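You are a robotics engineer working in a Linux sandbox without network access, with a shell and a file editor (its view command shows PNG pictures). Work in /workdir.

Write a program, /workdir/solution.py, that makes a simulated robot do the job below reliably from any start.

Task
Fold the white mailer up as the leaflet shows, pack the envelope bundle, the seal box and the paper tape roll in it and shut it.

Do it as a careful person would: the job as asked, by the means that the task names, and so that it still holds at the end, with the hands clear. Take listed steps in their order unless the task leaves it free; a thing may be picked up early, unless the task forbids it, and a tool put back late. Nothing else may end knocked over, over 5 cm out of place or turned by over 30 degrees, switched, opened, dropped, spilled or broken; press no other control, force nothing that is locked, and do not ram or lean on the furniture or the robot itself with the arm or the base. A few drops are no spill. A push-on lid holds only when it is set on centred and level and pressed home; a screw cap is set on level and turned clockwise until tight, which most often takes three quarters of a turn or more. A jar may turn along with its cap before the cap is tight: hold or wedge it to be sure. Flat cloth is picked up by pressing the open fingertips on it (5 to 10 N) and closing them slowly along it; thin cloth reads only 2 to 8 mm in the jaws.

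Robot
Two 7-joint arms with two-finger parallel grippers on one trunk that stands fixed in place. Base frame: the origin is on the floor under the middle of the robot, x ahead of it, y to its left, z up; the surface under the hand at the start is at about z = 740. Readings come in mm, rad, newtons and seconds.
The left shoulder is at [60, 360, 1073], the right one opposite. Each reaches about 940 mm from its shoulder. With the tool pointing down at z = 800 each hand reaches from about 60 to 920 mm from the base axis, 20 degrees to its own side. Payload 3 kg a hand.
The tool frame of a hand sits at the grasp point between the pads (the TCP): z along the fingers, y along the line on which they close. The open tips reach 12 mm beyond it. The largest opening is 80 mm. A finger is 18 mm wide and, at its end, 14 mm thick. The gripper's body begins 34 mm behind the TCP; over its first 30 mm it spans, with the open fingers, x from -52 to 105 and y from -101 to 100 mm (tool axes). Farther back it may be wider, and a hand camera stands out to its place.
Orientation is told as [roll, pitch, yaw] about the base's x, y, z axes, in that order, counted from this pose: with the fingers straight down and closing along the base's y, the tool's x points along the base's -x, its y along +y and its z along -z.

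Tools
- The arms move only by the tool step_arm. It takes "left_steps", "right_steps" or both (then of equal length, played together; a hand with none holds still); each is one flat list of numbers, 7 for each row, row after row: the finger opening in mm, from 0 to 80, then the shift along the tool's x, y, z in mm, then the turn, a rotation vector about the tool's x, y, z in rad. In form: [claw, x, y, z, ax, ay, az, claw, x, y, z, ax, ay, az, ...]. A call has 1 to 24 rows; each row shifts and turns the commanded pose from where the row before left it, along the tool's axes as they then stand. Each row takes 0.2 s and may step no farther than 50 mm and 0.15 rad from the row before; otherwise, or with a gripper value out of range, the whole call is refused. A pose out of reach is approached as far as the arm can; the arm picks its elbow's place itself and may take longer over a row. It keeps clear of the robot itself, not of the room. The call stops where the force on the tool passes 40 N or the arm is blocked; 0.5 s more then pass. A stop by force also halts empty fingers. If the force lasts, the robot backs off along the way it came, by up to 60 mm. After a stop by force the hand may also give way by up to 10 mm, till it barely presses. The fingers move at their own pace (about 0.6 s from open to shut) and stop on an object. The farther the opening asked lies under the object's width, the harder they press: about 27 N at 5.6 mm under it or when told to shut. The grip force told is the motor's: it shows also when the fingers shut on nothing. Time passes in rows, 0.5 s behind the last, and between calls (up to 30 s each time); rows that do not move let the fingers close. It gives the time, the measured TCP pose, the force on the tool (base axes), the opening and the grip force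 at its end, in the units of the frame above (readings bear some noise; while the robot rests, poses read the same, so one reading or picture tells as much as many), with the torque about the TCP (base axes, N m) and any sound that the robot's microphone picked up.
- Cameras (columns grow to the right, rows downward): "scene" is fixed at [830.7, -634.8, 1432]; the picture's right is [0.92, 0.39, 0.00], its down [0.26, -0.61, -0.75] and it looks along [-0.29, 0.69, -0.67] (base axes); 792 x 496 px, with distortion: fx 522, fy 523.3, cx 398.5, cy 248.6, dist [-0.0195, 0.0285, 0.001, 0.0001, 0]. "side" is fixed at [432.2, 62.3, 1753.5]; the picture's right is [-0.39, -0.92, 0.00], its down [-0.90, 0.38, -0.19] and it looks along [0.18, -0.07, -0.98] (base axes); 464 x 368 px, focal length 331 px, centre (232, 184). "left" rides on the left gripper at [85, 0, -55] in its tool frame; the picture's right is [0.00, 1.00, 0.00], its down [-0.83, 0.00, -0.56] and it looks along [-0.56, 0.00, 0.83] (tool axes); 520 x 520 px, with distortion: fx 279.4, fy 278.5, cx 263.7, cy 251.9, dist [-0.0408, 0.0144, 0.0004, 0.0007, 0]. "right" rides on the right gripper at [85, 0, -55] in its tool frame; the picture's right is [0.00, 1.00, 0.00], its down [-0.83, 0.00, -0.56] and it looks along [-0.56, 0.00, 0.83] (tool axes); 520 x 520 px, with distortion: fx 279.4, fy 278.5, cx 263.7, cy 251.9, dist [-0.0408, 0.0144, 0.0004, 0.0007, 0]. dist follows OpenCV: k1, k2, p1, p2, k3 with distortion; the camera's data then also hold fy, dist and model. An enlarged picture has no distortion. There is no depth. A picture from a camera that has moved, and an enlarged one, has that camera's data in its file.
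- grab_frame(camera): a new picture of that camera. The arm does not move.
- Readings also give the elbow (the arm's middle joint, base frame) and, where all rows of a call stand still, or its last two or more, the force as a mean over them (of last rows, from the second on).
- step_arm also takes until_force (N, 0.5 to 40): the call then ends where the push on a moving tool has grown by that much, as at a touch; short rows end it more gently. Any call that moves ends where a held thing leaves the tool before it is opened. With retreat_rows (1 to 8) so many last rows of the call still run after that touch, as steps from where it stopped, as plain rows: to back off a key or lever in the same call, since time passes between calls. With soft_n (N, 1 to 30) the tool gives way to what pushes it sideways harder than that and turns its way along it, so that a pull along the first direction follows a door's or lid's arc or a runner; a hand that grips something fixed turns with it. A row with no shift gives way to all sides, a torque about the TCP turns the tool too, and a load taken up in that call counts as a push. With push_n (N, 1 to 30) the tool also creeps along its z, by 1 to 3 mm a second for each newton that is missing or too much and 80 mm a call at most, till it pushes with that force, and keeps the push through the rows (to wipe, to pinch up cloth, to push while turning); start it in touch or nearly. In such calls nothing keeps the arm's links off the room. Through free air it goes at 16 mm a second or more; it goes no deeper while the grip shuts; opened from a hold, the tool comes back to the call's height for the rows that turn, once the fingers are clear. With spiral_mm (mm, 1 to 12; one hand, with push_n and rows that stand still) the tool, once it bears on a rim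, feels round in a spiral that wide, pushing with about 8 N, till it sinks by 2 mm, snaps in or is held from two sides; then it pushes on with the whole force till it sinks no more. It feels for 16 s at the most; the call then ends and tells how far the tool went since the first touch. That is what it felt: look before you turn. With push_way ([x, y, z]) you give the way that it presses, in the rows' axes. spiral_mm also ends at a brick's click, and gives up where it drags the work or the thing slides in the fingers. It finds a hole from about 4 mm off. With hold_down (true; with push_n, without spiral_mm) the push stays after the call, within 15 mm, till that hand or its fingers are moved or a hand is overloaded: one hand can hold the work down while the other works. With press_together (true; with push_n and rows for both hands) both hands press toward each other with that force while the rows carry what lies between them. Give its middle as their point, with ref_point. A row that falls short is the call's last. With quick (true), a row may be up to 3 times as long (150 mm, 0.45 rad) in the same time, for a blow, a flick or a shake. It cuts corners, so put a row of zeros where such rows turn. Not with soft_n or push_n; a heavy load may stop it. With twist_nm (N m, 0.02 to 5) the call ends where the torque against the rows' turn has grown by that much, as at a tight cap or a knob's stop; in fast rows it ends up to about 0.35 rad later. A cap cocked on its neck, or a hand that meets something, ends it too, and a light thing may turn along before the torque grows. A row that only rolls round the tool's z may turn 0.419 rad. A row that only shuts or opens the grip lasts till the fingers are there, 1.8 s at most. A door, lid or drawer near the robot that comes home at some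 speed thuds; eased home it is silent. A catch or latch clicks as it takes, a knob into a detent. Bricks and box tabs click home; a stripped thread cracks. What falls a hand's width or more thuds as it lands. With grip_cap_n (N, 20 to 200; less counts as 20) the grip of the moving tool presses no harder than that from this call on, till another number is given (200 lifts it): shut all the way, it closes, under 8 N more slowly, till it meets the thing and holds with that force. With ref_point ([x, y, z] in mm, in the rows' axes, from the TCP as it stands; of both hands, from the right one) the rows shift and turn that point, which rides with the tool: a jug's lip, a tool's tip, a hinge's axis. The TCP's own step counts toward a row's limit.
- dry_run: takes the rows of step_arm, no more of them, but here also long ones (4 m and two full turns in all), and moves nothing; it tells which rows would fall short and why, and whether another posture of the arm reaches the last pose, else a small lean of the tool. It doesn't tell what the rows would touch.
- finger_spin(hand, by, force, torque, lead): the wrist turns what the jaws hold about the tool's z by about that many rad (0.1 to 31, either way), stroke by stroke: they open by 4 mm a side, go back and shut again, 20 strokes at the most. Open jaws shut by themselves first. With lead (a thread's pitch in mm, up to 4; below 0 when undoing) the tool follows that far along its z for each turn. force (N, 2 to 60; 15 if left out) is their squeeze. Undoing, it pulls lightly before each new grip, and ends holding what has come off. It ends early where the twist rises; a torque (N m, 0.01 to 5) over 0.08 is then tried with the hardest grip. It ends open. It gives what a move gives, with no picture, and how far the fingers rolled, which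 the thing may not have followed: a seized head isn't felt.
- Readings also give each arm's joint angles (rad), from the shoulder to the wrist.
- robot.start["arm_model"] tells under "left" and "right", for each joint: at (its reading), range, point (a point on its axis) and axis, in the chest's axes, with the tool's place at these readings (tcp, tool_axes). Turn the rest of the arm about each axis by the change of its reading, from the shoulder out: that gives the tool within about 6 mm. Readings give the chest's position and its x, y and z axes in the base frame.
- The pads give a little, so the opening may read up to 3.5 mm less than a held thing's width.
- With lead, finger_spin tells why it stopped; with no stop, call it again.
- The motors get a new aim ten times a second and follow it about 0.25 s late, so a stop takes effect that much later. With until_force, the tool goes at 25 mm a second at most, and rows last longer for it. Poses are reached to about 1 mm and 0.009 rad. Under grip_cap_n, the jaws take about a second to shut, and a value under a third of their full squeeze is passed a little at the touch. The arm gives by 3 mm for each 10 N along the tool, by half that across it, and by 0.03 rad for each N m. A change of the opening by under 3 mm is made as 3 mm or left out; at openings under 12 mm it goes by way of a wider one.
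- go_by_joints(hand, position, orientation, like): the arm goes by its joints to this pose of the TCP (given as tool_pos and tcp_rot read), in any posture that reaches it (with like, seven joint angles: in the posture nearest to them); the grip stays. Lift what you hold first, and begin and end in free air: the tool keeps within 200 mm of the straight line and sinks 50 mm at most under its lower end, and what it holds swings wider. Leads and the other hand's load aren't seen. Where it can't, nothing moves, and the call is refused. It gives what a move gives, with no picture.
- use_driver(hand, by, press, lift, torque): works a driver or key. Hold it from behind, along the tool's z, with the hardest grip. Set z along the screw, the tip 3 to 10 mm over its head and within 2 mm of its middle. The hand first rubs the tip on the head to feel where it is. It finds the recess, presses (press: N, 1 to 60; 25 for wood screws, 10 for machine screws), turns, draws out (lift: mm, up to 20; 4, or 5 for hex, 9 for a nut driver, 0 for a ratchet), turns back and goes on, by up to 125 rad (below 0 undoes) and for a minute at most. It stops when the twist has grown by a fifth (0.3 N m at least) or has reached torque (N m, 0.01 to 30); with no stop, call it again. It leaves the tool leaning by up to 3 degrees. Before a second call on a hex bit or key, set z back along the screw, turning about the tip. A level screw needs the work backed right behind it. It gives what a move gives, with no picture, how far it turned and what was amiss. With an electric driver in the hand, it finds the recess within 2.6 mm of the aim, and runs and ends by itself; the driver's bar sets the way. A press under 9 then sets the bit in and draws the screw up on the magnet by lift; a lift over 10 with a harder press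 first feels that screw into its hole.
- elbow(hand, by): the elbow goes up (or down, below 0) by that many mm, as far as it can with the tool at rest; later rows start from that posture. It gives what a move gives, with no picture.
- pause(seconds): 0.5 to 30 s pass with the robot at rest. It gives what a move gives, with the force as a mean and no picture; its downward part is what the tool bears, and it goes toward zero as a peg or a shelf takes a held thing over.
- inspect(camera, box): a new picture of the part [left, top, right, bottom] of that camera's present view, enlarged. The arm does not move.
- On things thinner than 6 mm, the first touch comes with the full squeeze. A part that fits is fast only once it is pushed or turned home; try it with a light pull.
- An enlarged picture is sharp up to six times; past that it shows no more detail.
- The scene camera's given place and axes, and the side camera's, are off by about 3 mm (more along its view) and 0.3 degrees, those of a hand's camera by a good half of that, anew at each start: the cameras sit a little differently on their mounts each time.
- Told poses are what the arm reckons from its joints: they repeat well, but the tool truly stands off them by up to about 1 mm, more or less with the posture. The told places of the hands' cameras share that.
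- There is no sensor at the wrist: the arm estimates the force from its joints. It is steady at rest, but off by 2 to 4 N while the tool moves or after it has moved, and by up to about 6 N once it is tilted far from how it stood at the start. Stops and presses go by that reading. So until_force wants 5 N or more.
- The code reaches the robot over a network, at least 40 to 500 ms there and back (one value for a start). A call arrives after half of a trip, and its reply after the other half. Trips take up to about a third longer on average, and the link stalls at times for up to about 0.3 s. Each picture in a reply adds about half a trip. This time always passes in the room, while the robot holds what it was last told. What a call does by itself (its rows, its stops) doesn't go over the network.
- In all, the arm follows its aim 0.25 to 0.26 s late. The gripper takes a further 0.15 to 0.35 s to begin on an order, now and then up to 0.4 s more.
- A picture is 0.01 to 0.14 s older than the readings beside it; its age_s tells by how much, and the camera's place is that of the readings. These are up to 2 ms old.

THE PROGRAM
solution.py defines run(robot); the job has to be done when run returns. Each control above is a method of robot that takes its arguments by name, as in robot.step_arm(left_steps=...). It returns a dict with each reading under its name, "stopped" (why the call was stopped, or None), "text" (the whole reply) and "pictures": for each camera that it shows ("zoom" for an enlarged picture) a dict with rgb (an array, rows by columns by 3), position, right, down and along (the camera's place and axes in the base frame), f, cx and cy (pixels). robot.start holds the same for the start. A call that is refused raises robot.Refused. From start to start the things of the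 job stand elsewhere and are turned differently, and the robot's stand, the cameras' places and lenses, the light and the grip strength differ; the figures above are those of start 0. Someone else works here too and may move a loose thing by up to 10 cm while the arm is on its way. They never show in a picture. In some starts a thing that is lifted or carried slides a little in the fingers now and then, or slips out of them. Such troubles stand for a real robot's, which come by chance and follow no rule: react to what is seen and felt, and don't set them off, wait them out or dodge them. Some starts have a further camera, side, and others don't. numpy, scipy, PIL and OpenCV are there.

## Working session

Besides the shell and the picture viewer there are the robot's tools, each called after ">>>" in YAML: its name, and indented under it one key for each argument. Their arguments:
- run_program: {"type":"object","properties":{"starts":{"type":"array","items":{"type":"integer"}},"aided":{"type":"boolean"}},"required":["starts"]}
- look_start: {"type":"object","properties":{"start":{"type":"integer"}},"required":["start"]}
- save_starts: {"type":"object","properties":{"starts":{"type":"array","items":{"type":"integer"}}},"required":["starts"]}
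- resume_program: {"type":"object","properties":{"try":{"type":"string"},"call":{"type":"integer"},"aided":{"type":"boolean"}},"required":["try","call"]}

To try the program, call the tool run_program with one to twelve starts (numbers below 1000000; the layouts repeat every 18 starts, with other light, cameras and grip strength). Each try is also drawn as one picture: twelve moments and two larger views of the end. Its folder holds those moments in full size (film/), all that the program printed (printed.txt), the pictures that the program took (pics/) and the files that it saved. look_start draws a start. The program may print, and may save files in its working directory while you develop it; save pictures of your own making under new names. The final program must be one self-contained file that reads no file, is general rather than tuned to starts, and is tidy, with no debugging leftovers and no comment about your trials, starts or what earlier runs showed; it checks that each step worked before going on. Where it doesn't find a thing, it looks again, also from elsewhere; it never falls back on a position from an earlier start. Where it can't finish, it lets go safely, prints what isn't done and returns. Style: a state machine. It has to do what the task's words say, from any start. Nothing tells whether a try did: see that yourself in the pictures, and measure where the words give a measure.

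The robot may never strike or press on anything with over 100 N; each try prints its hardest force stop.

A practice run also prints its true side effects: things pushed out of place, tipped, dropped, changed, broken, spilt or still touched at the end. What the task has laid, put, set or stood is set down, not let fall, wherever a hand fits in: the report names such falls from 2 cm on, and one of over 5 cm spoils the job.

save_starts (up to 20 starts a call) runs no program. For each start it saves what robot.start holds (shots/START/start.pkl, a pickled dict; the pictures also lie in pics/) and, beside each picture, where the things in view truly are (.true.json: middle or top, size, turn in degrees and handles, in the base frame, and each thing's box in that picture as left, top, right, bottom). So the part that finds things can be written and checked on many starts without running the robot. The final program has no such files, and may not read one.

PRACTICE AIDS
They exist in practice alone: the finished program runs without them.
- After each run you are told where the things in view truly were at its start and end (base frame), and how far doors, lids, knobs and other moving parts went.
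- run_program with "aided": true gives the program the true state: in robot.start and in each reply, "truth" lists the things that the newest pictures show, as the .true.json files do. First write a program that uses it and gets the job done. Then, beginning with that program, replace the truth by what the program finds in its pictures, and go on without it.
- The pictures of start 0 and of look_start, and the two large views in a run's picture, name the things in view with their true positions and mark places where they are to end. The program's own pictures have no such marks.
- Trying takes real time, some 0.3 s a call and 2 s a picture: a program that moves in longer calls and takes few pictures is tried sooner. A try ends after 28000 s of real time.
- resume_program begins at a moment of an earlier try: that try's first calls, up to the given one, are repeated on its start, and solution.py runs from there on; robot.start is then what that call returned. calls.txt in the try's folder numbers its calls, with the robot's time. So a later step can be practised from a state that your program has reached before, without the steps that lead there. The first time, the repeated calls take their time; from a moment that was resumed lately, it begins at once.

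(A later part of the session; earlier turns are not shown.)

>>> run_program:
  starts: [324,325,326,327,328,329,330,331,332,333,334,335]

```text
start 324: the program ran to its end; ended at 1029 s after 496 calls; force stops 1, the hardest at 40 N; side effects: none; picture: runs/072_start324/film.png
truly, at the start (base frame, mm): white mailer middle [577.0, 17.0, 742.0], turned -116.0 degrees; envelope bundle middle [601.0, 285.0, 748.0], turned -61.0 degrees; white mailer inside top [580.0, 15.0, 743.0], turned -116.0 degrees; seal box middle [457.0, 253.0, 748.0], turned 26.0 degrees; paper tape roll middle [612.0, -287.0, 748.0], turned 27.0 degrees; white mailer left front ear middle [548.0, 145.0, 742.0], turned to -0.0 degrees (shut 90.0, open 0.0); white mailer right back ear middle [606.0, -111.0, 741.0], turned to 0.0 degrees (shut 90.0, open 0.0); white mailer left inner wall middle [657.0, 183.0, 741.0], turned to -0.0 degrees (shut 90.0, open 0.0); white mailer left wall top middle [642.0, 152.0, 741.0], turned to -0.0 degrees (shut 90.0, open 0.0); white mailer right lid wing middle [683.0, -140.0, 741.0], turned to 0.0 degrees (shut 90.0, open 0.0); white mailer left outer wall middle [627.0, 121.0, 742.0], turned to -0.0 degrees (shut 90.0, open 0.0); white mailer right wall top middle [512.0, -118.0, 742.0], turned to -0.0 degrees (shut 90.0, open 0.0); white mailer right inner wall middle [497.0, -148.0, 742.0], turned to -0.0 degrees (shut 90.0, open 0.0); white mailer right outer wall middle [527.0, -86.0, 742.0], turned to -0.0 degrees (shut 90.0, open 0.0); white mailer back wall middle [652.0, -19.0, 741.0], turned to 0.0 degrees (shut 90.0, open 0.0); white mailer front wall middle [502.0, 53.0, 742.0], turned to 0.0 degrees (shut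 90.0, open 0.0)
truly, at the end (base frame, mm): white mailer middle [535.0, -47.0, 741.0], turned -95.0 degrees; envelope bundle middle [539.0, -47.0, 751.0], turned -95.0 degrees; seal box middle [530.0, -46.0, 768.0], turned 84.0 degrees; paper tape roll middle [531.0, -46.0, 784.0], turned -14.0 degrees; gusset envelope bottom flap middle [483.0, -500.0, 741.0], turned to 0.0 degrees (shut 90.0, open 0.0); gusset envelope bottom gusset middle [531.0, -500.0, 741.0], turned to 0.0 degrees (shut 90.0, open 0.0); gusset envelope left flap middle [600.0, -380.0, 741.0], turned to -0.0 degrees (shut 90.0, open 0.0); gusset envelope left gusset middle [600.0, -410.0, 741.0], turned to -0.0 degrees (shut 90.0, open 0.0); white mailer right wall top middle [527.0, -127.0, 805.0], turned to 88.3 degrees (shut 90.0, open 0.0); gusset envelope middle [600.0, -500.0, 741.0], turned -90.0 degrees; white mailer left wall top middle [542.0, 33.0, 805.0], turned to 89.4 degrees (shut 90.0, open 0.0); white mailer left front ear middle [513.0, 36.0, 772.0], turned to 89.4 degrees (shut 90.0, open 0.0); white mailer right outer wall middle [527.0, -130.0, 773.0], turned to 89.6 degrees (shut 90.0, open 0.0); white mailer right front ear middle [498.0, -124.0, 772.0], turned to 89.4 degrees (shut 90.0, open 0.0); white mailer left outer wall middle [542.0, 36.0, 773.0], turned to 89.6 degrees (shut 90.0, open 0.0); white mailer right inner wall middle [527.0, -123.0, 774.0], turned to 91.0 degrees (shut 90.0, open 0.0)
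truly, parts that move: white mailer left front ear turns from 90 (shut) to 0 (open) degrees: -0 at the start, -12.2 to 152.9 on the way, 89.4 at the end; white mailer right back ear turns from 90 (shut) to 0 (open) degrees: 0 at the start, -41.2 to 150 on the way, 89.5 at the end; white mailer left inner wall turns from 90 (shut) to 0 (open) degrees: -0 at the start, -0.7 to 108.3 on the way, 90 at the end; white mailer left wall top turns from 90 (shut) to 0 (open) degrees: -0 at the start, -0 to 90.5 on the way, 89.4 at the end; white mailer right lid wing turns from 90 (shut) to 0 (open) degrees: 0 at the start, 0 to 168.6 on the way, 97.4 at the end; white mailer left outer wall turns from 90 (shut) to 0 (open) degrees: -0 at the start, -0 to 90.4 on the way, 89.6 at the end; white mailer right wall top turns from 90 (shut) to 0 (open) degrees: -0 at the start, -0.5 to 90.5 on the way, 88.3 at the end; white mailer right inner wall turns from 90 (shut) to 0 (open) degrees: -0 at the start, -0.7 to 109.5 on the way, 91 at the end
The mailer is folded, packed and shut.

start 325: the program ran to its end; ended at 1080 s after 518 calls; force stops 0; side effects: none; picture: runs/072_start325/film.png
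truly, at the start (base frame, mm): white mailer middle [687.0, -92.0, 741.0], turned 114.0 degrees; envelope bundle middle [528.0, 138.0, 748.0], turned 48.0 degrees; white mailer inside top [684.0, -94.0, 743.0], turned 114.0 degrees; seal box middle [698.0, 150.0, 748.0], turned -8.0 degrees; paper tape roll middle [697.0, -407.0, 748.0], turned 1.0 degrees; white mailer right inner wall middle [612.0, 76.0, 741.0], turned to -0.0 degrees (shut 90.0, open 0.0); white mailer right wall top middle [626.0, 45.0, 741.0], turned to -0.0 degrees (shut 90.0, open 0.0); white mailer right outer wall middle [640.0, 13.0, 741.0], turned to -0.0 degrees (shut 90.0, open 0.0); white mailer left lid wing middle [576.0, -246.0, 741.0], turned to 0.0 degrees (shut 90.0, open 0.0); white mailer right back ear middle [571.0, -32.0, 741.0], turned to 0.0 degrees (shut 90.0, open 0.0); white mailer right front ear middle [720.0, 35.0, 741.0], turned to -0.0 degrees (shut 90.0, open 0.0); white mailer tuck flap middle [466.0, -191.0, 741.0], turned to -0.0 degrees (shut 90.0, open 0.0); white mailer left back ear middle [654.0, -219.0, 741.0], turned to 0.0 degrees (shut 90.0, open 0.0); white mailer lid middle [537.0, -159.0, 741.0], turned to -0.0 degrees (shut 90.0, open 0.0); white mailer right lid wing middle [498.0, -72.0, 741.0], turned to 0.0 degrees (shut 90.0, open 0.0); gusset envelope left flap middle [650.0, -480.0, 741.0], turned to -0.0 degrees (shut 90.0, open 0.0)
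truly, at the end (base frame, mm): white mailer middle [534.0, -86.0, 741.0], turned -94.0 degrees; envelope bundle middle [540.0, -87.0, 751.0], turned 86.0 degrees; white mailer inside top [538.0, -86.0, 743.0], turned -94.0 degrees; seal box middle [528.0, -85.0, 768.0], turned -4.0 degrees; paper tape roll middle [530.0, -85.0, 784.0], turned -33.0 degrees; white mailer right wall top middle [528.0, -166.0, 805.0], turned to 87.6 degrees (shut 90.0, open 0.0); white mailer left wall top middle [540.0, -6.0, 805.0], turned to 88.3 degrees (shut 90.0, open 0.0); gusset envelope bottom flap middle [533.0, -600.0, 741.0], turned to 0.0 degrees (shut 90.0, open 0.0); gusset envelope left flap middle [650.0, -480.0, 741.0], turned to -0.0 degrees (shut 90.0, open 0.0); gusset envelope left gusset middle [650.0, -510.0, 741.0], turned to -0.0 degrees (shut 90.0, open 0.0); white mailer left front ear middle [510.0, -4.0, 772.0], turned to 89.4 degrees (shut 90.0, open 0.0); white mailer right front ear middle [499.0, -164.0, 772.0], turned to 89.4 degrees (shut 90.0, open 0.0); white mailer right outer wall middle [528.0, -169.0, 773.0], turned to 89.6 degrees (shut 90.0, open 0.0); gusset envelope bottom gusset middle [581.0, -600.0, 741.0], turned to 0.0 degrees (shut 90.0, open 0.0); white mailer left outer wall middle [540.0, -2.0, 773.0], turned to 89.6 degrees (shut 90.0, open 0.0); white mailer right inner wall middle [529.0, -162.0, 774.0], turned to 91.7 degrees (shut 90.0, open 0.0)
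truly, parts that move: white mailer right inner wall turns from 90 (shut) to 0 (open) degrees: -0 at the start, -0 to 110 on the way, 91.7 at the end; white mailer right wall top turns from 90 (shut) to 0 (open) degrees: -0 at the start, -0.5 to 89.4 on the way, 87.6 at the end; white mailer right outer wall turns from 90 (shut) to 0 (open) degrees: -0 at the start, -0.7 to 90.4 on the way, 89.6 at the end; white mailer left lid wing turns from 90 (shut) to 0 (open) degrees: 0 at the start, 0 to 166.5 on the way, 94.6 at the end; white mailer right back ear turns from 90 (shut) to 0 (open) degrees: 0 at the start, -43.4 to 149.5 on the way, 89.5 at the end; white mailer right front ear turns from 90 (shut) to 0 (open) degrees: -0 at the start, -11.5 to 155.6 on the way, 89.4 at the end; white mailer tuck flap turns from 90 (shut) to 0 (open) degrees: -0 at the start, -1.5 to 118.5 on the way, 88.9 at the end; white mailer left back ear turns from 90 (shut) to 0 (open) degrees: 0 at the start, -43.4 to 152.8 on the way, 89.5 at the end
The mailer is folded, packed and shut.

start 326: the program ran to its end; ended at 1025 s after 535 calls; force stops 4, the hardest at 40 N; side effects: none; picture: runs/072_start326/film.png
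truly, at the start (base frame, mm): white mailer middle [558.0, -100.0, 741.0], turned -93.0 degrees; envelope bundle middle [657.0, 190.0, 748.0], turned -80.0 degrees; white mailer inside top [562.0, -101.0, 743.0], turned -93.0 degrees; seal box middle [758.0, 138.0, 748.0], turned 129.0 degrees; paper tape roll middle [695.0, -286.0, 748.0], turned 103.0 degrees; white mailer right inner wall middle [547.0, -284.0, 741.0], turned to -0.0 degrees (shut 90.0, open 0.0); white mailer right wall top middle [549.0, -250.0, 741.0], turned to -0.0 degrees (shut 90.0, open 0.0); white mailer right outer wall middle [551.0, -215.0, 741.0], turned to -0.0 degrees (shut 90.0, open 0.0); white mailer right front ear middle [471.0, -198.0, 741.0], turned to -0.0 degrees (shut 90.0, open 0.0); white mailer right back ear middle [634.0, -208.0, 741.0], turned to 0.0 degrees (shut 90.0, open 0.0); white mailer right lid wing middle [717.0, -205.0, 741.0], turned to 0.0 degrees (shut 90.0, open 0.0); white mailer front wall middle [476.0, -96.0, 741.0], turned to 0.0 degrees (shut 90.0, open 0.0); white mailer back wall middle [641.0, -105.0, 741.0], turned to -0.0 degrees (shut 90.0, open 0.0); white mailer left inner wall middle [569.0, 83.0, 741.0], turned to -0.0 degrees (shut 90.0, open 0.0); gusset envelope left flap middle [650.0, -480.0, 741.0], turned to -0.0 degrees (shut 90.0, open 0.0); white mailer left wall top middle [567.0, 49.0, 741.0], turned to -0.0 degrees (shut 90.0, open 0.0)
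truly, at the end (base frame, mm): white mailer middle [531.0, -167.0, 741.0], turned -93.0 degrees; envelope bundle middle [536.0, -168.0, 751.0], turned -93.0 degrees; white mailer inside top [535.0, -167.0, 743.0], turned -93.0 degrees; seal box middle [524.0, -168.0, 768.0], turned 177.0 degrees; paper tape roll middle [527.0, -167.0, 784.0], turned 70.0 degrees; gusset envelope bottom flap middle [533.0, -600.0, 741.0], turned to 0.0 degrees (shut 90.0, open 0.0); gusset envelope bottom gusset middle [581.0, -600.0, 741.0], turned to 0.0 degrees (shut 90.0, open 0.0); white mailer right wall top middle [527.0, -247.0, 805.0], turned to 89.4 degrees (shut 90.0, open 0.0); white mailer left wall top middle [534.0, -86.0, 805.0], turned to 86.2 degrees (shut 90.0, open 0.0); gusset envelope left gusset middle [650.0, -510.0, 741.0], turned to -0.0 degrees (shut 90.0, open 0.0); gusset envelope left flap middle [650.0, -480.0, 741.0], turned to -0.0 degrees (shut 90.0, open 0.0); white mailer left front ear middle [505.0, -85.0, 772.0], turned to 89.4 degrees (shut 90.0, open 0.0); white mailer right front ear middle [498.0, -245.0, 772.0], turned to 89.4 degrees (shut 90.0, open 0.0); white mailer right outer wall middle [527.0, -250.0, 773.0], turned to 89.6 degrees (shut 90.0, open 0.0); white mailer left outer wall middle [534.0, -83.0, 773.0], turned to 89.6 degrees (shut 90.0, open 0.0); gusset envelope middle [650.0, -600.0, 741.0], turned -90.0 degrees
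truly, parts that move: white mailer right inner wall turns from 90 (shut) to 0 (open) degrees: -0 at the start, -1.6 to 111.5 on the way, 89.9 at the end; white mailer right wall top turns from 90 (shut) to 0 (open) degrees: -0 at the start, -0 to 91.4 on the way, 89.4 at the end; white mailer right outer wall turns from 90 (shut) to 0 (open) degrees: -0 at the start, -0 to 90.4 on the way, 89.6 at the end; white mailer right front ear turns from 90 (shut) to 0 (open) degrees: -0 at the start, -14.1 to 155.5 on the way, 89.4 at the end; white mailer right back ear turns from 90 (shut) to 0 (open) degrees: 0 at the start, -35.2 to 153.7 on the way, 89.5 at the end; white mailer right lid wing turns from 90 (shut) to 0 (open) degrees: 0 at the start, 0 to 165.6 on the way, 94.9 at the end; white mailer front wall turns from 90 (shut) to 0 (open) degrees: 0 at the start, 0 to 143.2 on the way, 89.3 at the end; white mailer back wall turns from 90 (shut) to 0 (open) degrees: -0 at the start, -0 to 150 on the way, 91.1 at the end
The mailer is folded, packed and shut.

start 327: the program ran to its end; ended at 998 s after 493 calls; force stops 0; side effects: none; picture: runs/072_start327/film.png
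truly, at the start (base frame, mm): white mailer middle [667.0, -82.0, 741.0], turned 77.0 degrees; envelope bundle middle [720.0, 292.0, 748.0], turned 150.0 degrees; white mailer inside top [663.0, -81.0, 743.0], turned 77.0 degrees; seal box middle [467.0, 148.0, 748.0], turned 116.0 degrees; paper tape roll middle [523.0, -330.0, 748.0], turned 87.0 degrees; white mailer left back ear middle [565.0, -165.0, 741.0], turned to 0.0 degrees (shut 90.0, open 0.0); white mailer left wall top middle [634.0, -229.0, 741.0], turned to -0.0 degrees (shut 90.0, open 0.0); white mailer left outer wall middle [642.0, -195.0, 741.0], turned to -0.0 degrees (shut 90.0, open 0.0); white mailer left inner wall middle [627.0, -262.0, 741.0], turned to -0.0 degrees (shut 90.0, open 0.0); white mailer left lid wing middle [486.0, -139.0, 741.0], turned to 0.0 degrees (shut 90.0, open 0.0); white mailer back wall middle [586.0, -64.0, 741.0], turned to -0.0 degrees (shut 90.0, open 0.0); white mailer left front ear middle [724.0, -200.0, 741.0], turned to -0.0 degrees (shut 90.0, open 0.0); white mailer right inner wall middle [707.0, 97.0, 741.0], turned to -0.0 degrees (shut 90.0, open 0.0); white mailer right back ear middle [610.0, 36.0, 741.0], turned to 0.0 degrees (shut 90.0, open 0.0); white mailer right wall top middle [700.0, 64.0, 741.0], turned to -0.0 degrees (shut 90.0, open 0.0); white mailer lid middle [507.0, -46.0, 741.0], turned to -0.0 degrees (shut 90.0, open 0.0)
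truly, at the end (base frame, mm): white mailer middle [539.0, -26.0, 741.0], turned -91.0 degrees; envelope bundle middle [545.0, -27.0, 751.0], turned 89.0 degrees; seal box middle [534.0, -26.0, 768.0], turned 179.0 degrees; paper tape roll middle [532.0, -26.0, 784.0], turned 55.0 degrees; gusset envelope left flap middle [599.0, -431.0, 741.0], turned to -0.0 degrees (shut 90.0, open 0.0); gusset envelope left gusset middle [599.0, -460.0, 741.0], turned to -0.0 degrees (shut 90.0, open 0.0); white mailer left wall top middle [541.0, 54.0, 805.0], turned to 87.8 degrees (shut 90.0, open 0.0); white mailer right wall top middle [537.0, -107.0, 805.0], turned to 88.8 degrees (shut 90.0, open 0.0); gusset envelope bottom flap middle [483.0, -550.0, 741.0], turned to 0.0 degrees (shut 90.0, open 0.0); gusset envelope bottom gusset middle [531.0, -550.0, 741.0], turned to 0.0 degrees (shut 90.0, open 0.0); white mailer left front ear middle [512.0, 54.0, 772.0], turned to 89.4 degrees (shut 90.0, open 0.0); white mailer right front ear middle [508.0, -106.0, 772.0], turned to 89.4 degrees (shut 90.0, open 0.0); white mailer left outer wall middle [541.0, 57.0, 773.0], turned to 89.6 degrees (shut 90.0, open 0.0); white mailer right outer wall middle [537.0, -110.0, 773.0], turned to 89.6 degrees (shut 90.0, open 0.0); white mailer left inner wall middle [541.0, 50.0, 774.0], turned to 91.5 degrees (shut 90.0, open 0.0); white mailer right inner wall middle [537.0, -103.0, 774.0], turned to 90.6 degrees (shut 90.0, open 0.0)
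truly, parts that move: white mailer left back ear turns from 90 (shut) to 0 (open) degrees: 0 at the start, -43.5 to 147.9 on the way, 89.5 at the end; white mailer left wall top turns from 90 (shut) to 0 (open) degrees: -0 at the start, -0.4 to 89.6 on the way, 87.8 at the end; white mailer left outer wall turns from 90 (shut) to 0 (open) degrees: -0 at the start, -0.7 to 90.4 on the way, 89.6 at the end; white mailer left inner wall turns from 90 (shut) to 0 (open) degrees: -0 at the start, -0.7 to 110.2 on the way, 91.5 at the end; white mailer left lid wing turns from 90 (shut) to 0 (open) degrees: 0 at the start, 0 to 166.6 on the way, 95.4 at the end; white mailer back wall turns from 90 (shut) to 0 (open) degrees: -0 at the start, -0 to 152 on the way, 91.1 at the end; white mailer left front ear turns from 90 (shut) to 0 (open) degrees: -0 at the start, -14 to 155.5 on the way, 89.4 at the end; white mailer right inner wall turns from 90 (shut) to 0 (open) degrees: -0 at the start, -1.6 to 109.6 on the way, 90.6 at the end
The mailer is folded, packed and shut.

start 328: the program ran to its end; ended at 1039 s after 531 calls; force stops 0; side effects: none; picture: runs/072_start328/film.png
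truly, at the start (base frame, mm): white mailer middle [555.0, 56.0, 741.0], turned -126.0 degrees; envelope bundle middle [474.0, 328.0, 748.0], turned -80.0 degrees; white mailer inside top [558.0, 53.0, 743.0], turned -126.0 degrees; seal box middle [692.0, 292.0, 748.0], turned -76.0 degrees; paper tape roll middle [466.0, -226.0, 748.0], turned 12.0 degrees; white mailer right back ear middle [561.0, -75.0, 741.0], turned to 0.0 degrees (shut 90.0, open 0.0); white mailer right lid wing middle [632.0, -118.0, 741.0], turned to 0.0 degrees (shut 90.0, open 0.0); white mailer right wall top middle [467.0, -66.0, 741.0], turned to -0.0 degrees (shut 90.0, open 0.0); white mailer right inner wall middle [447.0, -93.0, 741.0], turned to -0.0 degrees (shut 90.0, open 0.0); white mailer right outer wall middle [487.0, -37.0, 741.0], turned to -0.0 degrees (shut 90.0, open 0.0); white mailer left front ear middle [550.0, 186.0, 741.0], turned to -0.0 degrees (shut 90.0, open 0.0); white mailer back wall middle [622.0, 7.0, 741.0], turned to -0.0 degrees (shut 90.0, open 0.0); white mailer lid middle [688.0, -41.0, 741.0], turned to -0.0 degrees (shut 90.0, open 0.0); white mailer left inner wall middle [663.0, 204.0, 741.0], turned to -0.0 degrees (shut 90.0, open 0.0); white mailer right front ear middle [429.0, 21.0, 741.0], turned to -0.0 degrees (shut 90.0, open 0.0); white mailer left wall top middle [643.0, 177.0, 741.0], turned to -0.0 degrees (shut 90.0, open 0.0)
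truly, at the end (base frame, mm): white mailer middle [538.0, 23.0, 741.0], turned -87.0 degrees; envelope bundle middle [543.0, 22.0, 751.0], turned -87.0 degrees; white mailer inside top [542.0, 23.0, 743.0], turned -87.0 degrees; seal box middle [532.0, 21.0, 768.0], turned -87.0 degrees; paper tape roll middle [534.0, 22.0, 784.0], turned -11.0 degrees; gusset envelope bottom flap middle [483.0, -450.0, 741.0], turned to 0.0 degrees (shut 90.0, open 0.0); gusset envelope left flap middle [599.0, -331.0, 741.0], turned to -0.0 degrees (shut 90.0, open 0.0); gusset envelope left gusset middle [599.0, -360.0, 741.0], turned to -0.0 degrees (shut 90.0, open 0.0); gusset envelope bottom gusset middle [531.0, -450.0, 741.0], turned to 0.0 degrees (shut 90.0, open 0.0); white mailer left wall top middle [533.0, 103.0, 805.0], turned to 88.6 degrees (shut 90.0, open 0.0); white mailer right wall top middle [542.0, -58.0, 805.0], turned to 87.8 degrees (shut 90.0, open 0.0); gusset envelope middle [599.0, -450.0, 741.0], turned -90.0 degrees; white mailer right front ear middle [513.0, -59.0, 772.0], turned to 89.4 degrees (shut 90.0, open 0.0); white mailer left front ear middle [504.0, 101.0, 772.0], turned to 89.4 degrees (shut 90.0, open 0.0); white mailer left outer wall middle [533.0, 106.0, 773.0], turned to 89.6 degrees (shut 90.0, open 0.0); white mailer right outer wall middle [542.0, -61.0, 773.0], turned to 89.6 degrees (shut 90.0, open 0.0)
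truly, parts that move: white mailer right back ear turns from 90 (shut) to 0 (open) degrees: 0 at the start, -41.7 to 148.4 on the way, 89.5 at the end; white mailer right lid wing turns from 90 (shut) to 0 (open) degrees: 0 at the start, 0 to 159.5 on the way, 95.7 at the end; white mailer right wall top turns from 90 (shut) to 0 (open) degrees: -0 at the start, -0.5 to 89.1 on the way, 87.8 at the end; white mailer right inner wall turns from 90 (shut) to 0 (open) degrees: -0 at the start, -1.6 to 109 on the way, 91.5 at the end; white mailer right outer wall turns from 90 (shut) to 0 (open) degrees: -0 at the start, -1 to 90.4 on the way, 89.6 at the end; white mailer left front ear turns from 90 (shut) to 0 (open) degrees: -0 at the start, -16 to 153.3 on the way, 89.4 at the end; white mailer back wall turns from 90 (shut) to 0 (open) degrees: -0 at the start, -0 to 151.6 on the way, 91.1 at the end; white mailer lid turns from 90 (shut) to 0 (open) degrees: -0 at the start, -42.7 to 91.5 on the way, 91.5 at the end
While making room: the jaws do not hold the thing.
The mailer is folded, packed and shut.

start 329: the program ran to its end; ended at 1226 s after 536 calls; force stops 0; side effects: none; picture: runs/072_start329/film.png
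truly, at the start (base frame, mm): white mailer middle [645.0, -20.0, 741.0], turned -175.0 degrees; envelope bundle middle [509.0, 253.0, 748.0], turned 90.0 degrees; white mailer inside top [645.0, -23.0, 743.0], turned -175.0 degrees; seal box middle [735.0, 183.0, 748.0], turned -41.0 degrees; paper tape roll middle [490.0, -314.0, 748.0], turned -21.0 degrees; white mailer right lid wing middle [566.0, -192.0, 741.0], turned to 0.0 degrees (shut 90.0, open 0.0); white mailer right back ear middle [551.0, -110.0, 741.0], turned to 0.0 degrees (shut 90.0, open 0.0); white mailer lid middle [660.0, -183.0, 741.0], turned to -0.0 degrees (shut 90.0, open 0.0); white mailer tuck flap middle [668.0, -261.0, 741.0], turned to -0.0 degrees (shut 90.0, open 0.0); white mailer back wall middle [653.0, -102.0, 741.0], turned to -0.0 degrees (shut 90.0, open 0.0); gusset envelope left flap middle [599.0, -381.0, 741.0], turned to -0.0 degrees (shut 90.0, open 0.0); white mailer right outer wall middle [531.0, -30.0, 741.0], turned to -0.0 degrees (shut 90.0, open 0.0); white mailer right wall top middle [496.0, -34.0, 741.0], turned to -0.0 degrees (shut 90.0, open 0.0); white mailer right inner wall middle [462.0, -37.0, 741.0], turned to -0.0 degrees (shut 90.0, open 0.0); gusset envelope left gusset middle [599.0, -410.0, 741.0], turned to -0.0 degrees (shut 90.0, open 0.0); white mailer left lid wing middle [755.0, -174.0, 741.0], turned to 0.0 degrees (shut 90.0, open 0.0)
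truly, at the end (base frame, mm): white mailer middle [540.0, -65.0, 741.0], turned -91.0 degrees; envelope bundle middle [545.0, -67.0, 751.0], turned 89.0 degrees; white mailer inside top [544.0, -65.0, 743.0], turned -91.0 degrees; seal box middle [535.0, -66.0, 768.0], turned -1.0 degrees; paper tape roll middle [535.0, -65.0, 784.0], turned -78.0 degrees; gusset envelope bottom flap middle [483.0, -500.0, 741.0], turned to 0.0 degrees (shut 90.0, open 0.0); gusset envelope bottom gusset middle [531.0, -500.0, 741.0], turned to 0.0 degrees (shut 90.0, open 0.0); gusset envelope left gusset middle [599.0, -410.0, 741.0], turned to -0.0 degrees (shut 90.0, open 0.0); gusset envelope left flap middle [599.0, -381.0, 741.0], turned to -0.0 degrees (shut 90.0, open 0.0); gusset envelope middle [599.0, -500.0, 741.0], turned -90.0 degrees; white mailer right wall top middle [539.0, -145.0, 805.0], turned to 88.6 degrees (shut 90.0, open 0.0); white mailer left wall top middle [541.0, 15.0, 805.0], turned to 87.5 degrees (shut 90.0, open 0.0); white mailer right front ear middle [510.0, -145.0, 772.0], turned to 89.4 degrees (shut 90.0, open 0.0); white mailer left front ear middle [512.0, 15.0, 772.0], turned to 89.4 degrees (shut 90.0, open 0.0); white mailer right outer wall middle [539.0, -149.0, 773.0], turned to 89.6 degrees (shut 90.0, open 0.0); white mailer left outer wall middle [541.0, 19.0, 773.0], turned to 89.6 degrees (shut 90.0, open 0.0)
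truly, parts that move: white mailer right lid wing turns from 90 (shut) to 0 (open) degrees: 0 at the start, 0 to 165 on the way, 95.7 at the end; white mailer right back ear turns from 90 (shut) to 0 (open) degrees: 0 at the start, -44.5 to 148.8 on the way, 89.5 at the end; white mailer lid turns from 90 (shut) to 0 (open) degrees: -0 at the start, -43.4 to 91.5 on the way, 91.5 at the end; white mailer tuck flap turns from 90 (shut) to 0 (open) degrees: -0 at the start, -2 to 117.2 on the way, 88.1 at the end; white mailer back wall turns from 90 (shut) to 0 (open) degrees: -0 at the start, -0 to 152.3 on the way, 91 at the end; gusset envelope left flap turns from 90 (shut) to 0 (open) degrees: -0 at the start, -0 to -0 on the way, -0 at the end; white mailer right outer wall turns from 90 (shut) to 0 (open) degrees: -0 at the start, -2.3 to 90.4 on the way, 89.6 at the end; white mailer right wall top turns from 90 (shut) to 0 (open) degrees: -0 at the start, -0.5 to 90.5 on the way, 88.6 at the end
The paper tape roll has slid in the fingers and is taken anew.
The mailer is folded, packed and shut.

start 330: the program ran to its end; ended at 949 s after 489 calls; force stops 0; side effects: none; picture: runs/072_start330/film.png
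truly, at the start (base frame, mm): white mailer middle [650.0, -115.0, 741.0], turned -36.0 degrees; envelope bundle middle [696.0, 249.0, 748.0], turned 21.0 degrees; white mailer inside top [653.0, -112.0, 743.0], turned -36.0 degrees; seal box middle [488.0, 214.0, 748.0], turned 63.0 degrees; paper tape roll middle [545.0, -273.0, 748.0], turned -51.0 degrees; gusset envelope left flap middle [600.0, -380.0, 741.0], turned to -0.0 degrees (shut 90.0, open 0.0); gusset envelope left gusset middle [600.0, -410.0, 741.0], turned to -0.0 degrees (shut 90.0, open 0.0); white mailer left lid wing middle [670.0, 73.0, 741.0], turned to 0.0 degrees (shut 90.0, open 0.0); white mailer right front ear middle [686.0, -242.0, 741.0], turned to -0.0 degrees (shut 90.0, open 0.0); white mailer front wall middle [602.0, -182.0, 741.0], turned to 0.0 degrees (shut 90.0, open 0.0); gusset envelope middle [600.0, -500.0, 741.0], turned -90.0 degrees; white mailer tuck flap middle [792.0, 81.0, 741.0], turned to -0.0 degrees (shut 90.0, open 0.0); white mailer left back ear middle [615.0, 11.0, 741.0], turned to 0.0 degrees (shut 90.0, open 0.0); gusset envelope top gusset middle [669.0, -500.0, 741.0], turned to 0.0 degrees (shut 90.0, open 0.0); gusset envelope bottom gusset middle [531.0, -500.0, 741.0], turned to 0.0 degrees (shut 90.0, open 0.0); gusset envelope top flap middle [705.0, -500.0, 741.0], turned to 0.0 degrees (shut 90.0, open 0.0)
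truly, at the end (base frame, mm): white mailer middle [545.0, -105.0, 741.0], turned -89.0 degrees; envelope bundle middle [551.0, -104.0, 751.0], turned 91.0 degrees; white mailer inside top [549.0, -104.0, 743.0], turned -89.0 degrees; seal box middle [541.0, -104.0, 768.0], turned 91.0 degrees; paper tape roll middle [540.0, -104.0, 784.0], turned -79.0 degrees; gusset envelope bottom flap middle [483.0, -500.0, 741.0], turned to 0.0 degrees (shut 90.0, open 0.0); gusset envelope bottom gusset middle [531.0, -500.0, 741.0], turned to 0.0 degrees (shut 90.0, open 0.0); gusset envelope left gusset middle [600.0, -410.0, 741.0], turned to -0.0 degrees (shut 90.0, open 0.0); gusset envelope left flap middle [600.0, -380.0, 741.0], turned to -0.0 degrees (shut 90.0, open 0.0); gusset envelope middle [600.0, -500.0, 741.0], turned -90.0 degrees; white mailer right wall top middle [547.0, -185.0, 805.0], turned to 88.8 degrees (shut 90.0, open 0.0); white mailer left wall top middle [544.0, -24.0, 805.0], turned to 87.3 degrees (shut 90.0, open 0.0); gusset envelope right gusset middle [600.0, -590.0, 741.0], turned to -0.0 degrees (shut 90.0, open 0.0); white mailer right front ear middle [517.0, -185.0, 772.0], turned to 89.4 degrees (shut 90.0, open 0.0); white mailer left front ear middle [515.0, -25.0, 772.0], turned to 89.4 degrees (shut 90.0, open 0.0); white mailer right outer wall middle [547.0, -188.0, 773.0], turned to 89.6 degrees (shut 90.0, open 0.0)
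truly, parts that move: gusset envelope left flap turns from 90 (shut) to 0 (open) degrees: -0 at the start, -0 to -0 on the way, -0 at the end; gusset envelope left gusset turns from 90 (shut) to 0 (open) degrees: -0 at the start, -0 to -0 on the way, -0 at the end; white mailer left lid wing turns from 90 (shut) to 0 (open) degrees: 0 at the start, 0 to 170.3 on the way, 98.2 at the end; white mailer right front ear turns from 90 (shut) to 0 (open) degrees: -0 at the start, -16.8 to 153.9 on the way, 89.4 at the end; white mailer front wall turns from 90 (shut) to 0 (open) degrees: 0 at the start, 0 to 144.1 on the way, 89.3 at the end; white mailer tuck flap turns from 90 (shut) to 0 (open) degrees: -0 at the start, -1.6 to 115.6 on the way, 88.1 at the end; white mailer left back ear turns from 90 (shut) to 0 (open) degrees: 0 at the start, -38.3 to 149 on the way, 89.5 at the end; gusset envelope top gusset turns from 90 (shut) to 0 (open) degrees: 0 at the start, 0 to 0 on the way, 0 at the end
The mailer is folded, packed and shut.

start 331: the program ran to its end; ended at 1004 s after 491 calls; force stops 0; side effects: none; picture: runs/072_start331/film.png
truly, at the start (base frame, mm): white mailer middle [560.0, -76.0, 741.0], turned 43.0 degrees; envelope bundle middle [451.0, 211.0, 748.0], turned -114.0 degrees; white mailer inside top [557.0, -73.0, 743.0], turned 43.0 degrees; seal box middle [650.0, 170.0, 748.0], turned 24.0 degrees; paper tape roll middle [547.0, -310.0, 748.0], turned 22.0 degrees; white mailer left inner wall middle [425.0, -201.0, 741.0], turned to -0.0 degrees (shut 90.0, open 0.0); white mailer left wall top middle [450.0, -178.0, 741.0], turned to -0.0 degrees (shut 90.0, open 0.0); white mailer left front ear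 middle [540.0, -206.0, 741.0], turned to -0.0 degrees (shut 90.0, open 0.0); white mailer left outer wall middle [476.0, -155.0, 741.0], turned to -0.0 degrees (shut 90.0, open 0.0); white mailer right lid wing middle [518.0, 109.0, 741.0], turned to 0.0 degrees (shut 90.0, open 0.0); white mailer right back ear middle [580.0, 53.0, 741.0], turned to 0.0 degrees (shut 90.0, open 0.0); white mailer left back ear middle [429.0, -86.0, 741.0], turned to 0.0 degrees (shut 90.0, open 0.0); white mailer front wall middle [616.0, -137.0, 741.0], turned to 0.0 degrees (shut 90.0, open 0.0); white mailer right inner wall middle [695.0, 49.0, 741.0], turned to -0.0 degrees (shut 90.0, open 0.0); white mailer right wall top middle [670.0, 26.0, 741.0], turned to -0.0 degrees (shut 90.0, open 0.0); white mailer lid middle [448.0, 44.0, 741.0], turned to -0.0 degrees (shut 90.0, open 0.0)
truly, at the end (base frame, mm): white mailer middle [540.0, -126.0, 741.0], turned -92.0 degrees; envelope bundle middle [546.0, -127.0, 751.0], turned -91.0 degrees; white mailer inside top [544.0, -126.0, 743.0], turned -92.0 degrees; seal box middle [533.0, -126.0, 768.0], turned 88.0 degrees; paper tape roll middle [537.0, -125.0, 784.0], turned -9.0 degrees; gusset envelope left flap middle [550.0, -480.0, 741.0], turned to -0.0 degrees (shut 90.0, open 0.0); gusset envelope left gusset middle [550.0, -510.0, 741.0], turned to -0.0 degrees (shut 90.0, open 0.0); gusset envelope bottom flap middle [433.0, -600.0, 741.0], turned to 0.0 degrees (shut 90.0, open 0.0); gusset envelope bottom gusset middle [481.0, -600.0, 741.0], turned to 0.0 degrees (shut 90.0, open 0.0); gusset envelope middle [550.0, -600.0, 741.0], turned -90.0 degrees; white mailer right wall top middle [537.0, -206.0, 805.0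], turned to 88.8 degrees (shut 90.0, open 0.0); white mailer left wall top middle [542.0, -46.0, 805.0], turned to 87.0 degrees (shut 90.0, open 0.0); white mailer left front ear middle [513.0, -45.0, 772.0], turned to 89.4 degrees (shut 90.0, open 0.0); gusset envelope top gusset middle [619.0, -600.0, 741.0], turned to 0.0 degrees (shut 90.0, open 0.0); white mailer right front ear middle [508.0, -206.0, 772.0], turned to 89.4 degrees (shut 90.0, open 0.0); white mailer right outer wall middle [537.0, -210.0, 773.0], turned to 89.6 degrees (shut 90.0, open 0.0)
truly, parts that move: white mailer left inner wall turns from 90 (shut) to 0 (open) degrees: -0 at the start, -0.7 to 111.1 on the way, 92.3 at the end; white mailer left wall top turns from 90 (shut) to 0 (open) degrees: -0 at the start, -0.7 to 89.1 on the way, 87 at the end; white mailer left front ear turns from 90 (shut) to 0 (open) degrees: -0 at the start, -16.3 to 155.8 on the way, 89.4 at the end; white mailer left outer wall turns from 90 (shut) to 0 (open) degrees: -0 at the start, -0.2 to 90.4 on the way, 89.6 at the end; white mailer right lid wing turns from 90 (shut) to 0 (open) degrees: 0 at the start, 0 to 166 on the way, 95.7 at the end; white mailer right back ear turns from 90 (shut) to 0 (open) degrees: 0 at the start, -39.3 to 153.2 on the way, 89.5 at the end; white mailer left back ear turns from 90 (shut) to 0 (open) degrees: 0 at the start, -39.3 to 149.2 on the way, 89.5 at the end; white mailer front wall turns from 90 (shut) to 0 (open) degrees: 0 at the start, 0 to 143.9 on the way, 89.3 at the end
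The mailer is folded, packed and shut.

start 332: the program ran to its end; ended at 1061 s after 474 calls; force stops 1, the hardest at 40 N; side effects: none; picture: runs/072_start332/film.png
truly, at the start (base frame, mm): white mailer middle [547.0, -49.0, 741.0], turned -105.0 degrees; envelope bundle middle [545.0, 236.0, 748.0], turned 132.0 degrees; white mailer inside top [551.0, -50.0, 743.0], turned -105.0 degrees; seal box middle [717.0, 167.0, 748.0], turned -147.0 degrees; paper tape roll middle [729.0, -341.0, 748.0], turned 72.0 degrees; white mailer right inner wall middle [499.0, -227.0, 741.0], turned to -0.0 degrees (shut 90.0, open 0.0); white mailer right wall top middle [508.0, -194.0, 741.0], turned to -0.0 degrees (shut 90.0, open 0.0); white mailer left inner wall middle [595.0, 128.0, 741.0], turned to -0.0 degrees (shut 90.0, open 0.0); white mailer left front ear middle [495.0, 71.0, 741.0], turned to -0.0 degrees (shut 90.0, open 0.0); white mailer right outer wall middle [517.0, -160.0, 741.0], turned to -0.0 degrees (shut 90.0, open 0.0); white mailer left wall top middle [587.0, 95.0, 741.0], turned to -0.0 degrees (shut 90.0, open 0.0); white mailer right back ear middle [599.0, -170.0, 741.0], turned to 0.0 degrees (shut 90.0, open 0.0); white mailer left outer wall middle [577.0, 62.0, 741.0], turned to -0.0 degrees (shut 90.0, open 0.0); white mailer right front ear middle [441.0, -127.0, 741.0], turned to -0.0 degrees (shut 90.0, open 0.0); white mailer right lid wing middle [681.0, -184.0, 741.0], turned to 0.0 degrees (shut 90.0, open 0.0); white mailer front wall middle [467.0, -27.0, 741.0], turned to 0.0 degrees (shut 90.0, open 0.0)
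truly, at the end (base frame, mm): white mailer middle [530.0, -129.0, 741.0], turned -95.0 degrees; envelope bundle middle [535.0, -128.0, 751.0], turned 85.0 degrees; white mailer inside top [534.0, -129.0, 743.0], turned -95.0 degrees; seal box middle [525.0, -129.0, 768.0], turned -95.0 degrees; paper tape roll middle [525.0, -127.0, 784.0], turned 67.0 degrees; gusset envelope left flap middle [549.0, -481.0, 741.0], turned to -0.0 degrees (shut 90.0, open 0.0); gusset envelope left gusset middle [549.0, -510.0, 741.0], turned to -0.0 degrees (shut 90.0, open 0.0); gusset envelope bottom flap middle [433.0, -600.0, 741.0], turned to 0.0 degrees (shut 90.0, open 0.0); gusset envelope bottom gusset middle [481.0, -600.0, 741.0], turned to 0.0 degrees (shut 90.0, open 0.0); gusset envelope middle [549.0, -600.0, 741.0], turned -90.0 degrees; white mailer right wall top middle [523.0, -209.0, 805.0], turned to 88.6 degrees (shut 90.0, open 0.0); white mailer left wall top middle [537.0, -49.0, 805.0], turned to 87.0 degrees (shut 90.0, open 0.0); white mailer left front ear middle [508.0, -46.0, 772.0], turned to 89.4 degrees (shut 90.0, open 0.0); gusset envelope top gusset middle [619.0, -600.0, 741.0], turned to 0.0 degrees (shut 90.0, open 0.0); white mailer right outer wall middle [523.0, -212.0, 773.0], turned to 89.6 degrees (shut 90.0, open 0.0); white mailer right front ear middle [494.0, -206.0, 772.0], turned to 89.4 degrees (shut 90.0, open 0.0)
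truly, parts that move: white mailer right inner wall turns from 90 (shut) to 0 (open) degrees: -0 at the start, -0.8 to 109.3 on the way, 90.7 at the end; white mailer right wall top turns from 90 (shut) to 0 (open) degrees: -0 at the start, -0 to 90.6 on the way, 88.6 at the end; white mailer left inner wall turns from 90 (shut) to 0 (open) degrees: -0 at the start, -0.8 to 109.9 on the way, 92.3 at the end; white mailer left front ear turns from 90 (shut) to 0 (open) degrees: -0 at the start, -16.5 to 156 on the way, 89.4 at the end; white mailer right outer wall turns from 90 (shut) to 0 (open) degrees: -0 at the start, -0 to 90.4 on the way, 89.6 at the end; white mailer left wall top turns from 90 (shut) to 0 (open) degrees: -0 at the start, -0.7 to 89 on the way, 87 at the end; white mailer right back ear turns from 90 (shut) to 0 (open) degrees: 0 at the start, -40.5 to 154 on the way, 89.5 at the end; white mailer left outer wall turns from 90 (shut) to 0 (open) degrees: -0 at the start, -0.4 to 90.4 on the way, 89.6 at the end
The mailer is folded, packed and shut.

start 333: the program ran to its end; ended at 1010 s after 490 calls; force stops 1, the hardest at 40 N; side effects: none; picture: runs/072_start333/film.png
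truly, at the start (base frame, mm): white mailer middle [576.0, 91.0, 741.0], turned -175.0 degrees; envelope bundle middle [497.0, 275.0, 748.0], turned 44.0 degrees; white mailer inside top [576.0, 87.0, 743.0], turned -175.0 degrees; seal box middle [700.0, 276.0, 748.0], turned 158.0 degrees; paper tape roll middle [504.0, -310.0, 748.0], turned 15.0 degrees; white mailer tuck flap middle [595.0, -150.0, 741.0], turned to -0.0 degrees (shut 90.0, open 0.0); white mailer lid middle [589.0, -73.0, 741.0], turned to -0.0 degrees (shut 90.0, open 0.0); white mailer right lid wing middle [494.0, -80.0, 741.0], turned to 0.0 degrees (shut 90.0, open 0.0); white mailer left lid wing middle [684.0, -65.0, 741.0], turned to 0.0 degrees (shut 90.0, open 0.0); white mailer left front ear middle [672.0, 181.0, 741.0], turned to -0.0 degrees (shut 90.0, open 0.0); white mailer front wall middle [569.0, 174.0, 741.0], turned to 0.0 degrees (shut 90.0, open 0.0); white mailer back wall middle [582.0, 8.0, 741.0], turned to -0.0 degrees (shut 90.0, open 0.0); white mailer right back ear middle [480.0, 2.0, 741.0], turned to 0.0 degrees (shut 90.0, open 0.0); white mailer left back ear middle [685.0, 18.0, 741.0], turned to 0.0 degrees (shut 90.0, open 0.0); white mailer right front ear middle [467.0, 165.0, 741.0], turned to -0.0 degrees (shut 90.0, open 0.0); gusset envelope left flap middle [600.0, -380.0, 741.0], turned to -0.0 degrees (shut 90.0, open 0.0)
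truly, at the end (base frame, mm): white mailer middle [539.0, -66.0, 741.0], turned -93.0 degrees; envelope bundle middle [544.0, -67.0, 751.0], turned 86.0 degrees; white mailer inside top [543.0, -66.0, 743.0], turned -93.0 degrees; seal box middle [534.0, -66.0, 768.0], turned 176.0 degrees; paper tape roll middle [534.0, -65.0, 784.0], turned -19.0 degrees; gusset envelope bottom flap middle [483.0, -500.0, 741.0], turned to 0.0 degrees (shut 90.0, open 0.0); gusset envelope bottom gusset middle [531.0, -500.0, 741.0], turned to 0.0 degrees (shut 90.0, open 0.0); gusset envelope left gusset middle [600.0, -410.0, 741.0], turned to -0.0 degrees (shut 90.0, open 0.0); gusset envelope left flap middle [600.0, -380.0, 741.0], turned to -0.0 degrees (shut 90.0, open 0.0); gusset envelope middle [600.0, -500.0, 741.0], turned -90.0 degrees; white mailer right wall top middle [534.0, -146.0, 805.0], turned to 87.2 degrees (shut 90.0, open 0.0); white mailer left wall top middle [544.0, 14.0, 805.0], turned to 88.8 degrees (shut 90.0, open 0.0); white mailer left front ear middle [515.0, 15.0, 772.0], turned to 89.4 degrees (shut 90.0, open 0.0); white mailer right front ear middle [505.0, -145.0, 772.0], turned to 89.4 degrees (shut 90.0, open 0.0); white mailer right outer wall middle [534.0, -150.0, 773.0], turned to 89.6 degrees (shut 90.0, open 0.0); white mailer left outer wall middle [544.0, 17.0, 773.0], turned to 89.6 degrees (shut 90.0, open 0.0)
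truly, parts that move: white mailer tuck flap turns from 90 (shut) to 0 (open) degrees: -0 at the start, -1.7 to 122 on the way, 88.1 at the end; white mailer lid turns from 90 (shut) to 0 (open) degrees: -0 at the start, -43 to 91.5 on the way, 91.4 at the end; white mailer right lid wing turns from 90 (shut) to 0 (open) degrees: 0 at the start, 0 to 166.8 on the way, 95.8 at the end; white mailer left lid wing turns from 90 (shut) to 0 (open) degrees: 0 at the start, 0 to 172 on the way, 95.8 at the end; white mailer left front ear turns from 90 (shut) to 0 (open) degrees: -0 at the start, -12 to 154.4 on the way, 89.4 at the end; white mailer front wall turns from 90 (shut) to 0 (open) degrees: 0 at the start, 0 to 142.3 on the way, 89.3 at the end; white mailer back wall turns from 90 (shut) to 0 (open) degrees: -0 at the start, -0 to 151.8 on the way, 91.1 at the end; white mailer right back ear turns from 90 (shut) to 0 (open) degrees: 0 at the start, -42.7 to 150.5 on the way, 89.5 at the end
The mailer is folded, packed and shut.

start 334: the program ran to its end; ended at 1066 s after 513 calls; force stops 0; side effects: none; picture: runs/072_start334/film.png
truly, at the start (base frame, mm): white mailer middle [476.0, -180.0, 741.0], turned -27.0 degrees; envelope bundle middle [484.0, 163.0, 748.0], turned 63.0 degrees; white mailer inside top [478.0, -176.0, 743.0], turned -27.0 degrees; seal box middle [642.0, 130.0, 748.0], turned 74.0 degrees; paper tape roll middle [463.0, -386.0, 748.0], turned 41.0 degrees; white mailer tuck flap middle [587.0, 35.0, 741.0], turned to -0.0 degrees (shut 90.0, open 0.0); white mailer right front ear middle [530.0, -299.0, 741.0], turned to -0.0 degrees (shut 90.0, open 0.0); white mailer front wall middle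 [438.0, -253.0, 741.0], turned to 0.0 degrees (shut 90.0, open 0.0); white mailer right outer wall middle [578.0, -233.0, 741.0], turned to -0.0 degrees (shut 90.0, open 0.0); white mailer right wall top middle [609.0, -249.0, 741.0], turned to -0.0 degrees (shut 90.0, open 0.0); white mailer left lid wing middle [467.0, 10.0, 741.0], turned to 0.0 degrees (shut 90.0, open 0.0); white mailer lid middle [552.0, -34.0, 741.0], turned to -0.0 degrees (shut 90.0, open 0.0); white mailer right inner wall middle [639.0, -264.0, 741.0], turned to -0.0 degrees (shut 90.0, open 0.0); gusset envelope left flap middle [550.0, -480.0, 741.0], turned to -0.0 degrees (shut 90.0, open 0.0); white mailer right back ear middle [605.0, -155.0, 741.0], turned to 0.0 degrees (shut 90.0, open 0.0); white mailer right lid wing middle [636.0, -78.0, 741.0], turned to 0.0 degrees (shut 90.0, open 0.0)
truly, at the end (base frame, mm): white mailer middle [540.0, -65.0, 741.0], turned -92.0 degrees; envelope bundle middle [545.0, -67.0, 751.0], turned 87.0 degrees; white mailer inside top [544.0, -65.0, 743.0], turned -92.0 degrees; seal box middle [534.0, -66.0, 768.0], turned 88.0 degrees; paper tape roll middle [534.0, -65.0, 784.0], turned 10.0 degrees; gusset envelope left flap middle [550.0, -480.0, 741.0], turned to -0.0 degrees (shut 90.0, open 0.0); gusset envelope left gusset middle [550.0, -510.0, 741.0], turned to -0.0 degrees (shut 90.0, open 0.0); white mailer right wall top middle [537.0, -145.0, 805.0], turned to 88.5 degrees (shut 90.0, open 0.0); white mailer left wall top middle [542.0, 15.0, 805.0], turned to 87.3 degrees (shut 90.0, open 0.0); gusset envelope bottom flap middle [433.0, -600.0, 741.0], turned to 0.0 degrees (shut 90.0, open 0.0); gusset envelope bottom gusset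 middle [481.0, -600.0, 741.0], turned to 0.0 degrees (shut 90.0, open 0.0); white mailer left front ear middle [513.0, 16.0, 772.0], turned to 89.4 degrees (shut 90.0, open 0.0); white mailer right front ear middle [507.0, -144.0, 772.0], turned to 89.4 degrees (shut 90.0, open 0.0); white mailer right outer wall middle [537.0, -149.0, 773.0], turned to 89.6 degrees (shut 90.0, open 0.0); white mailer left outer wall middle [543.0, 18.0, 773.0], turned to 89.6 degrees (shut 90.0, open 0.0); gusset envelope middle [550.0, -600.0, 741.0], turned -90.0 degrees
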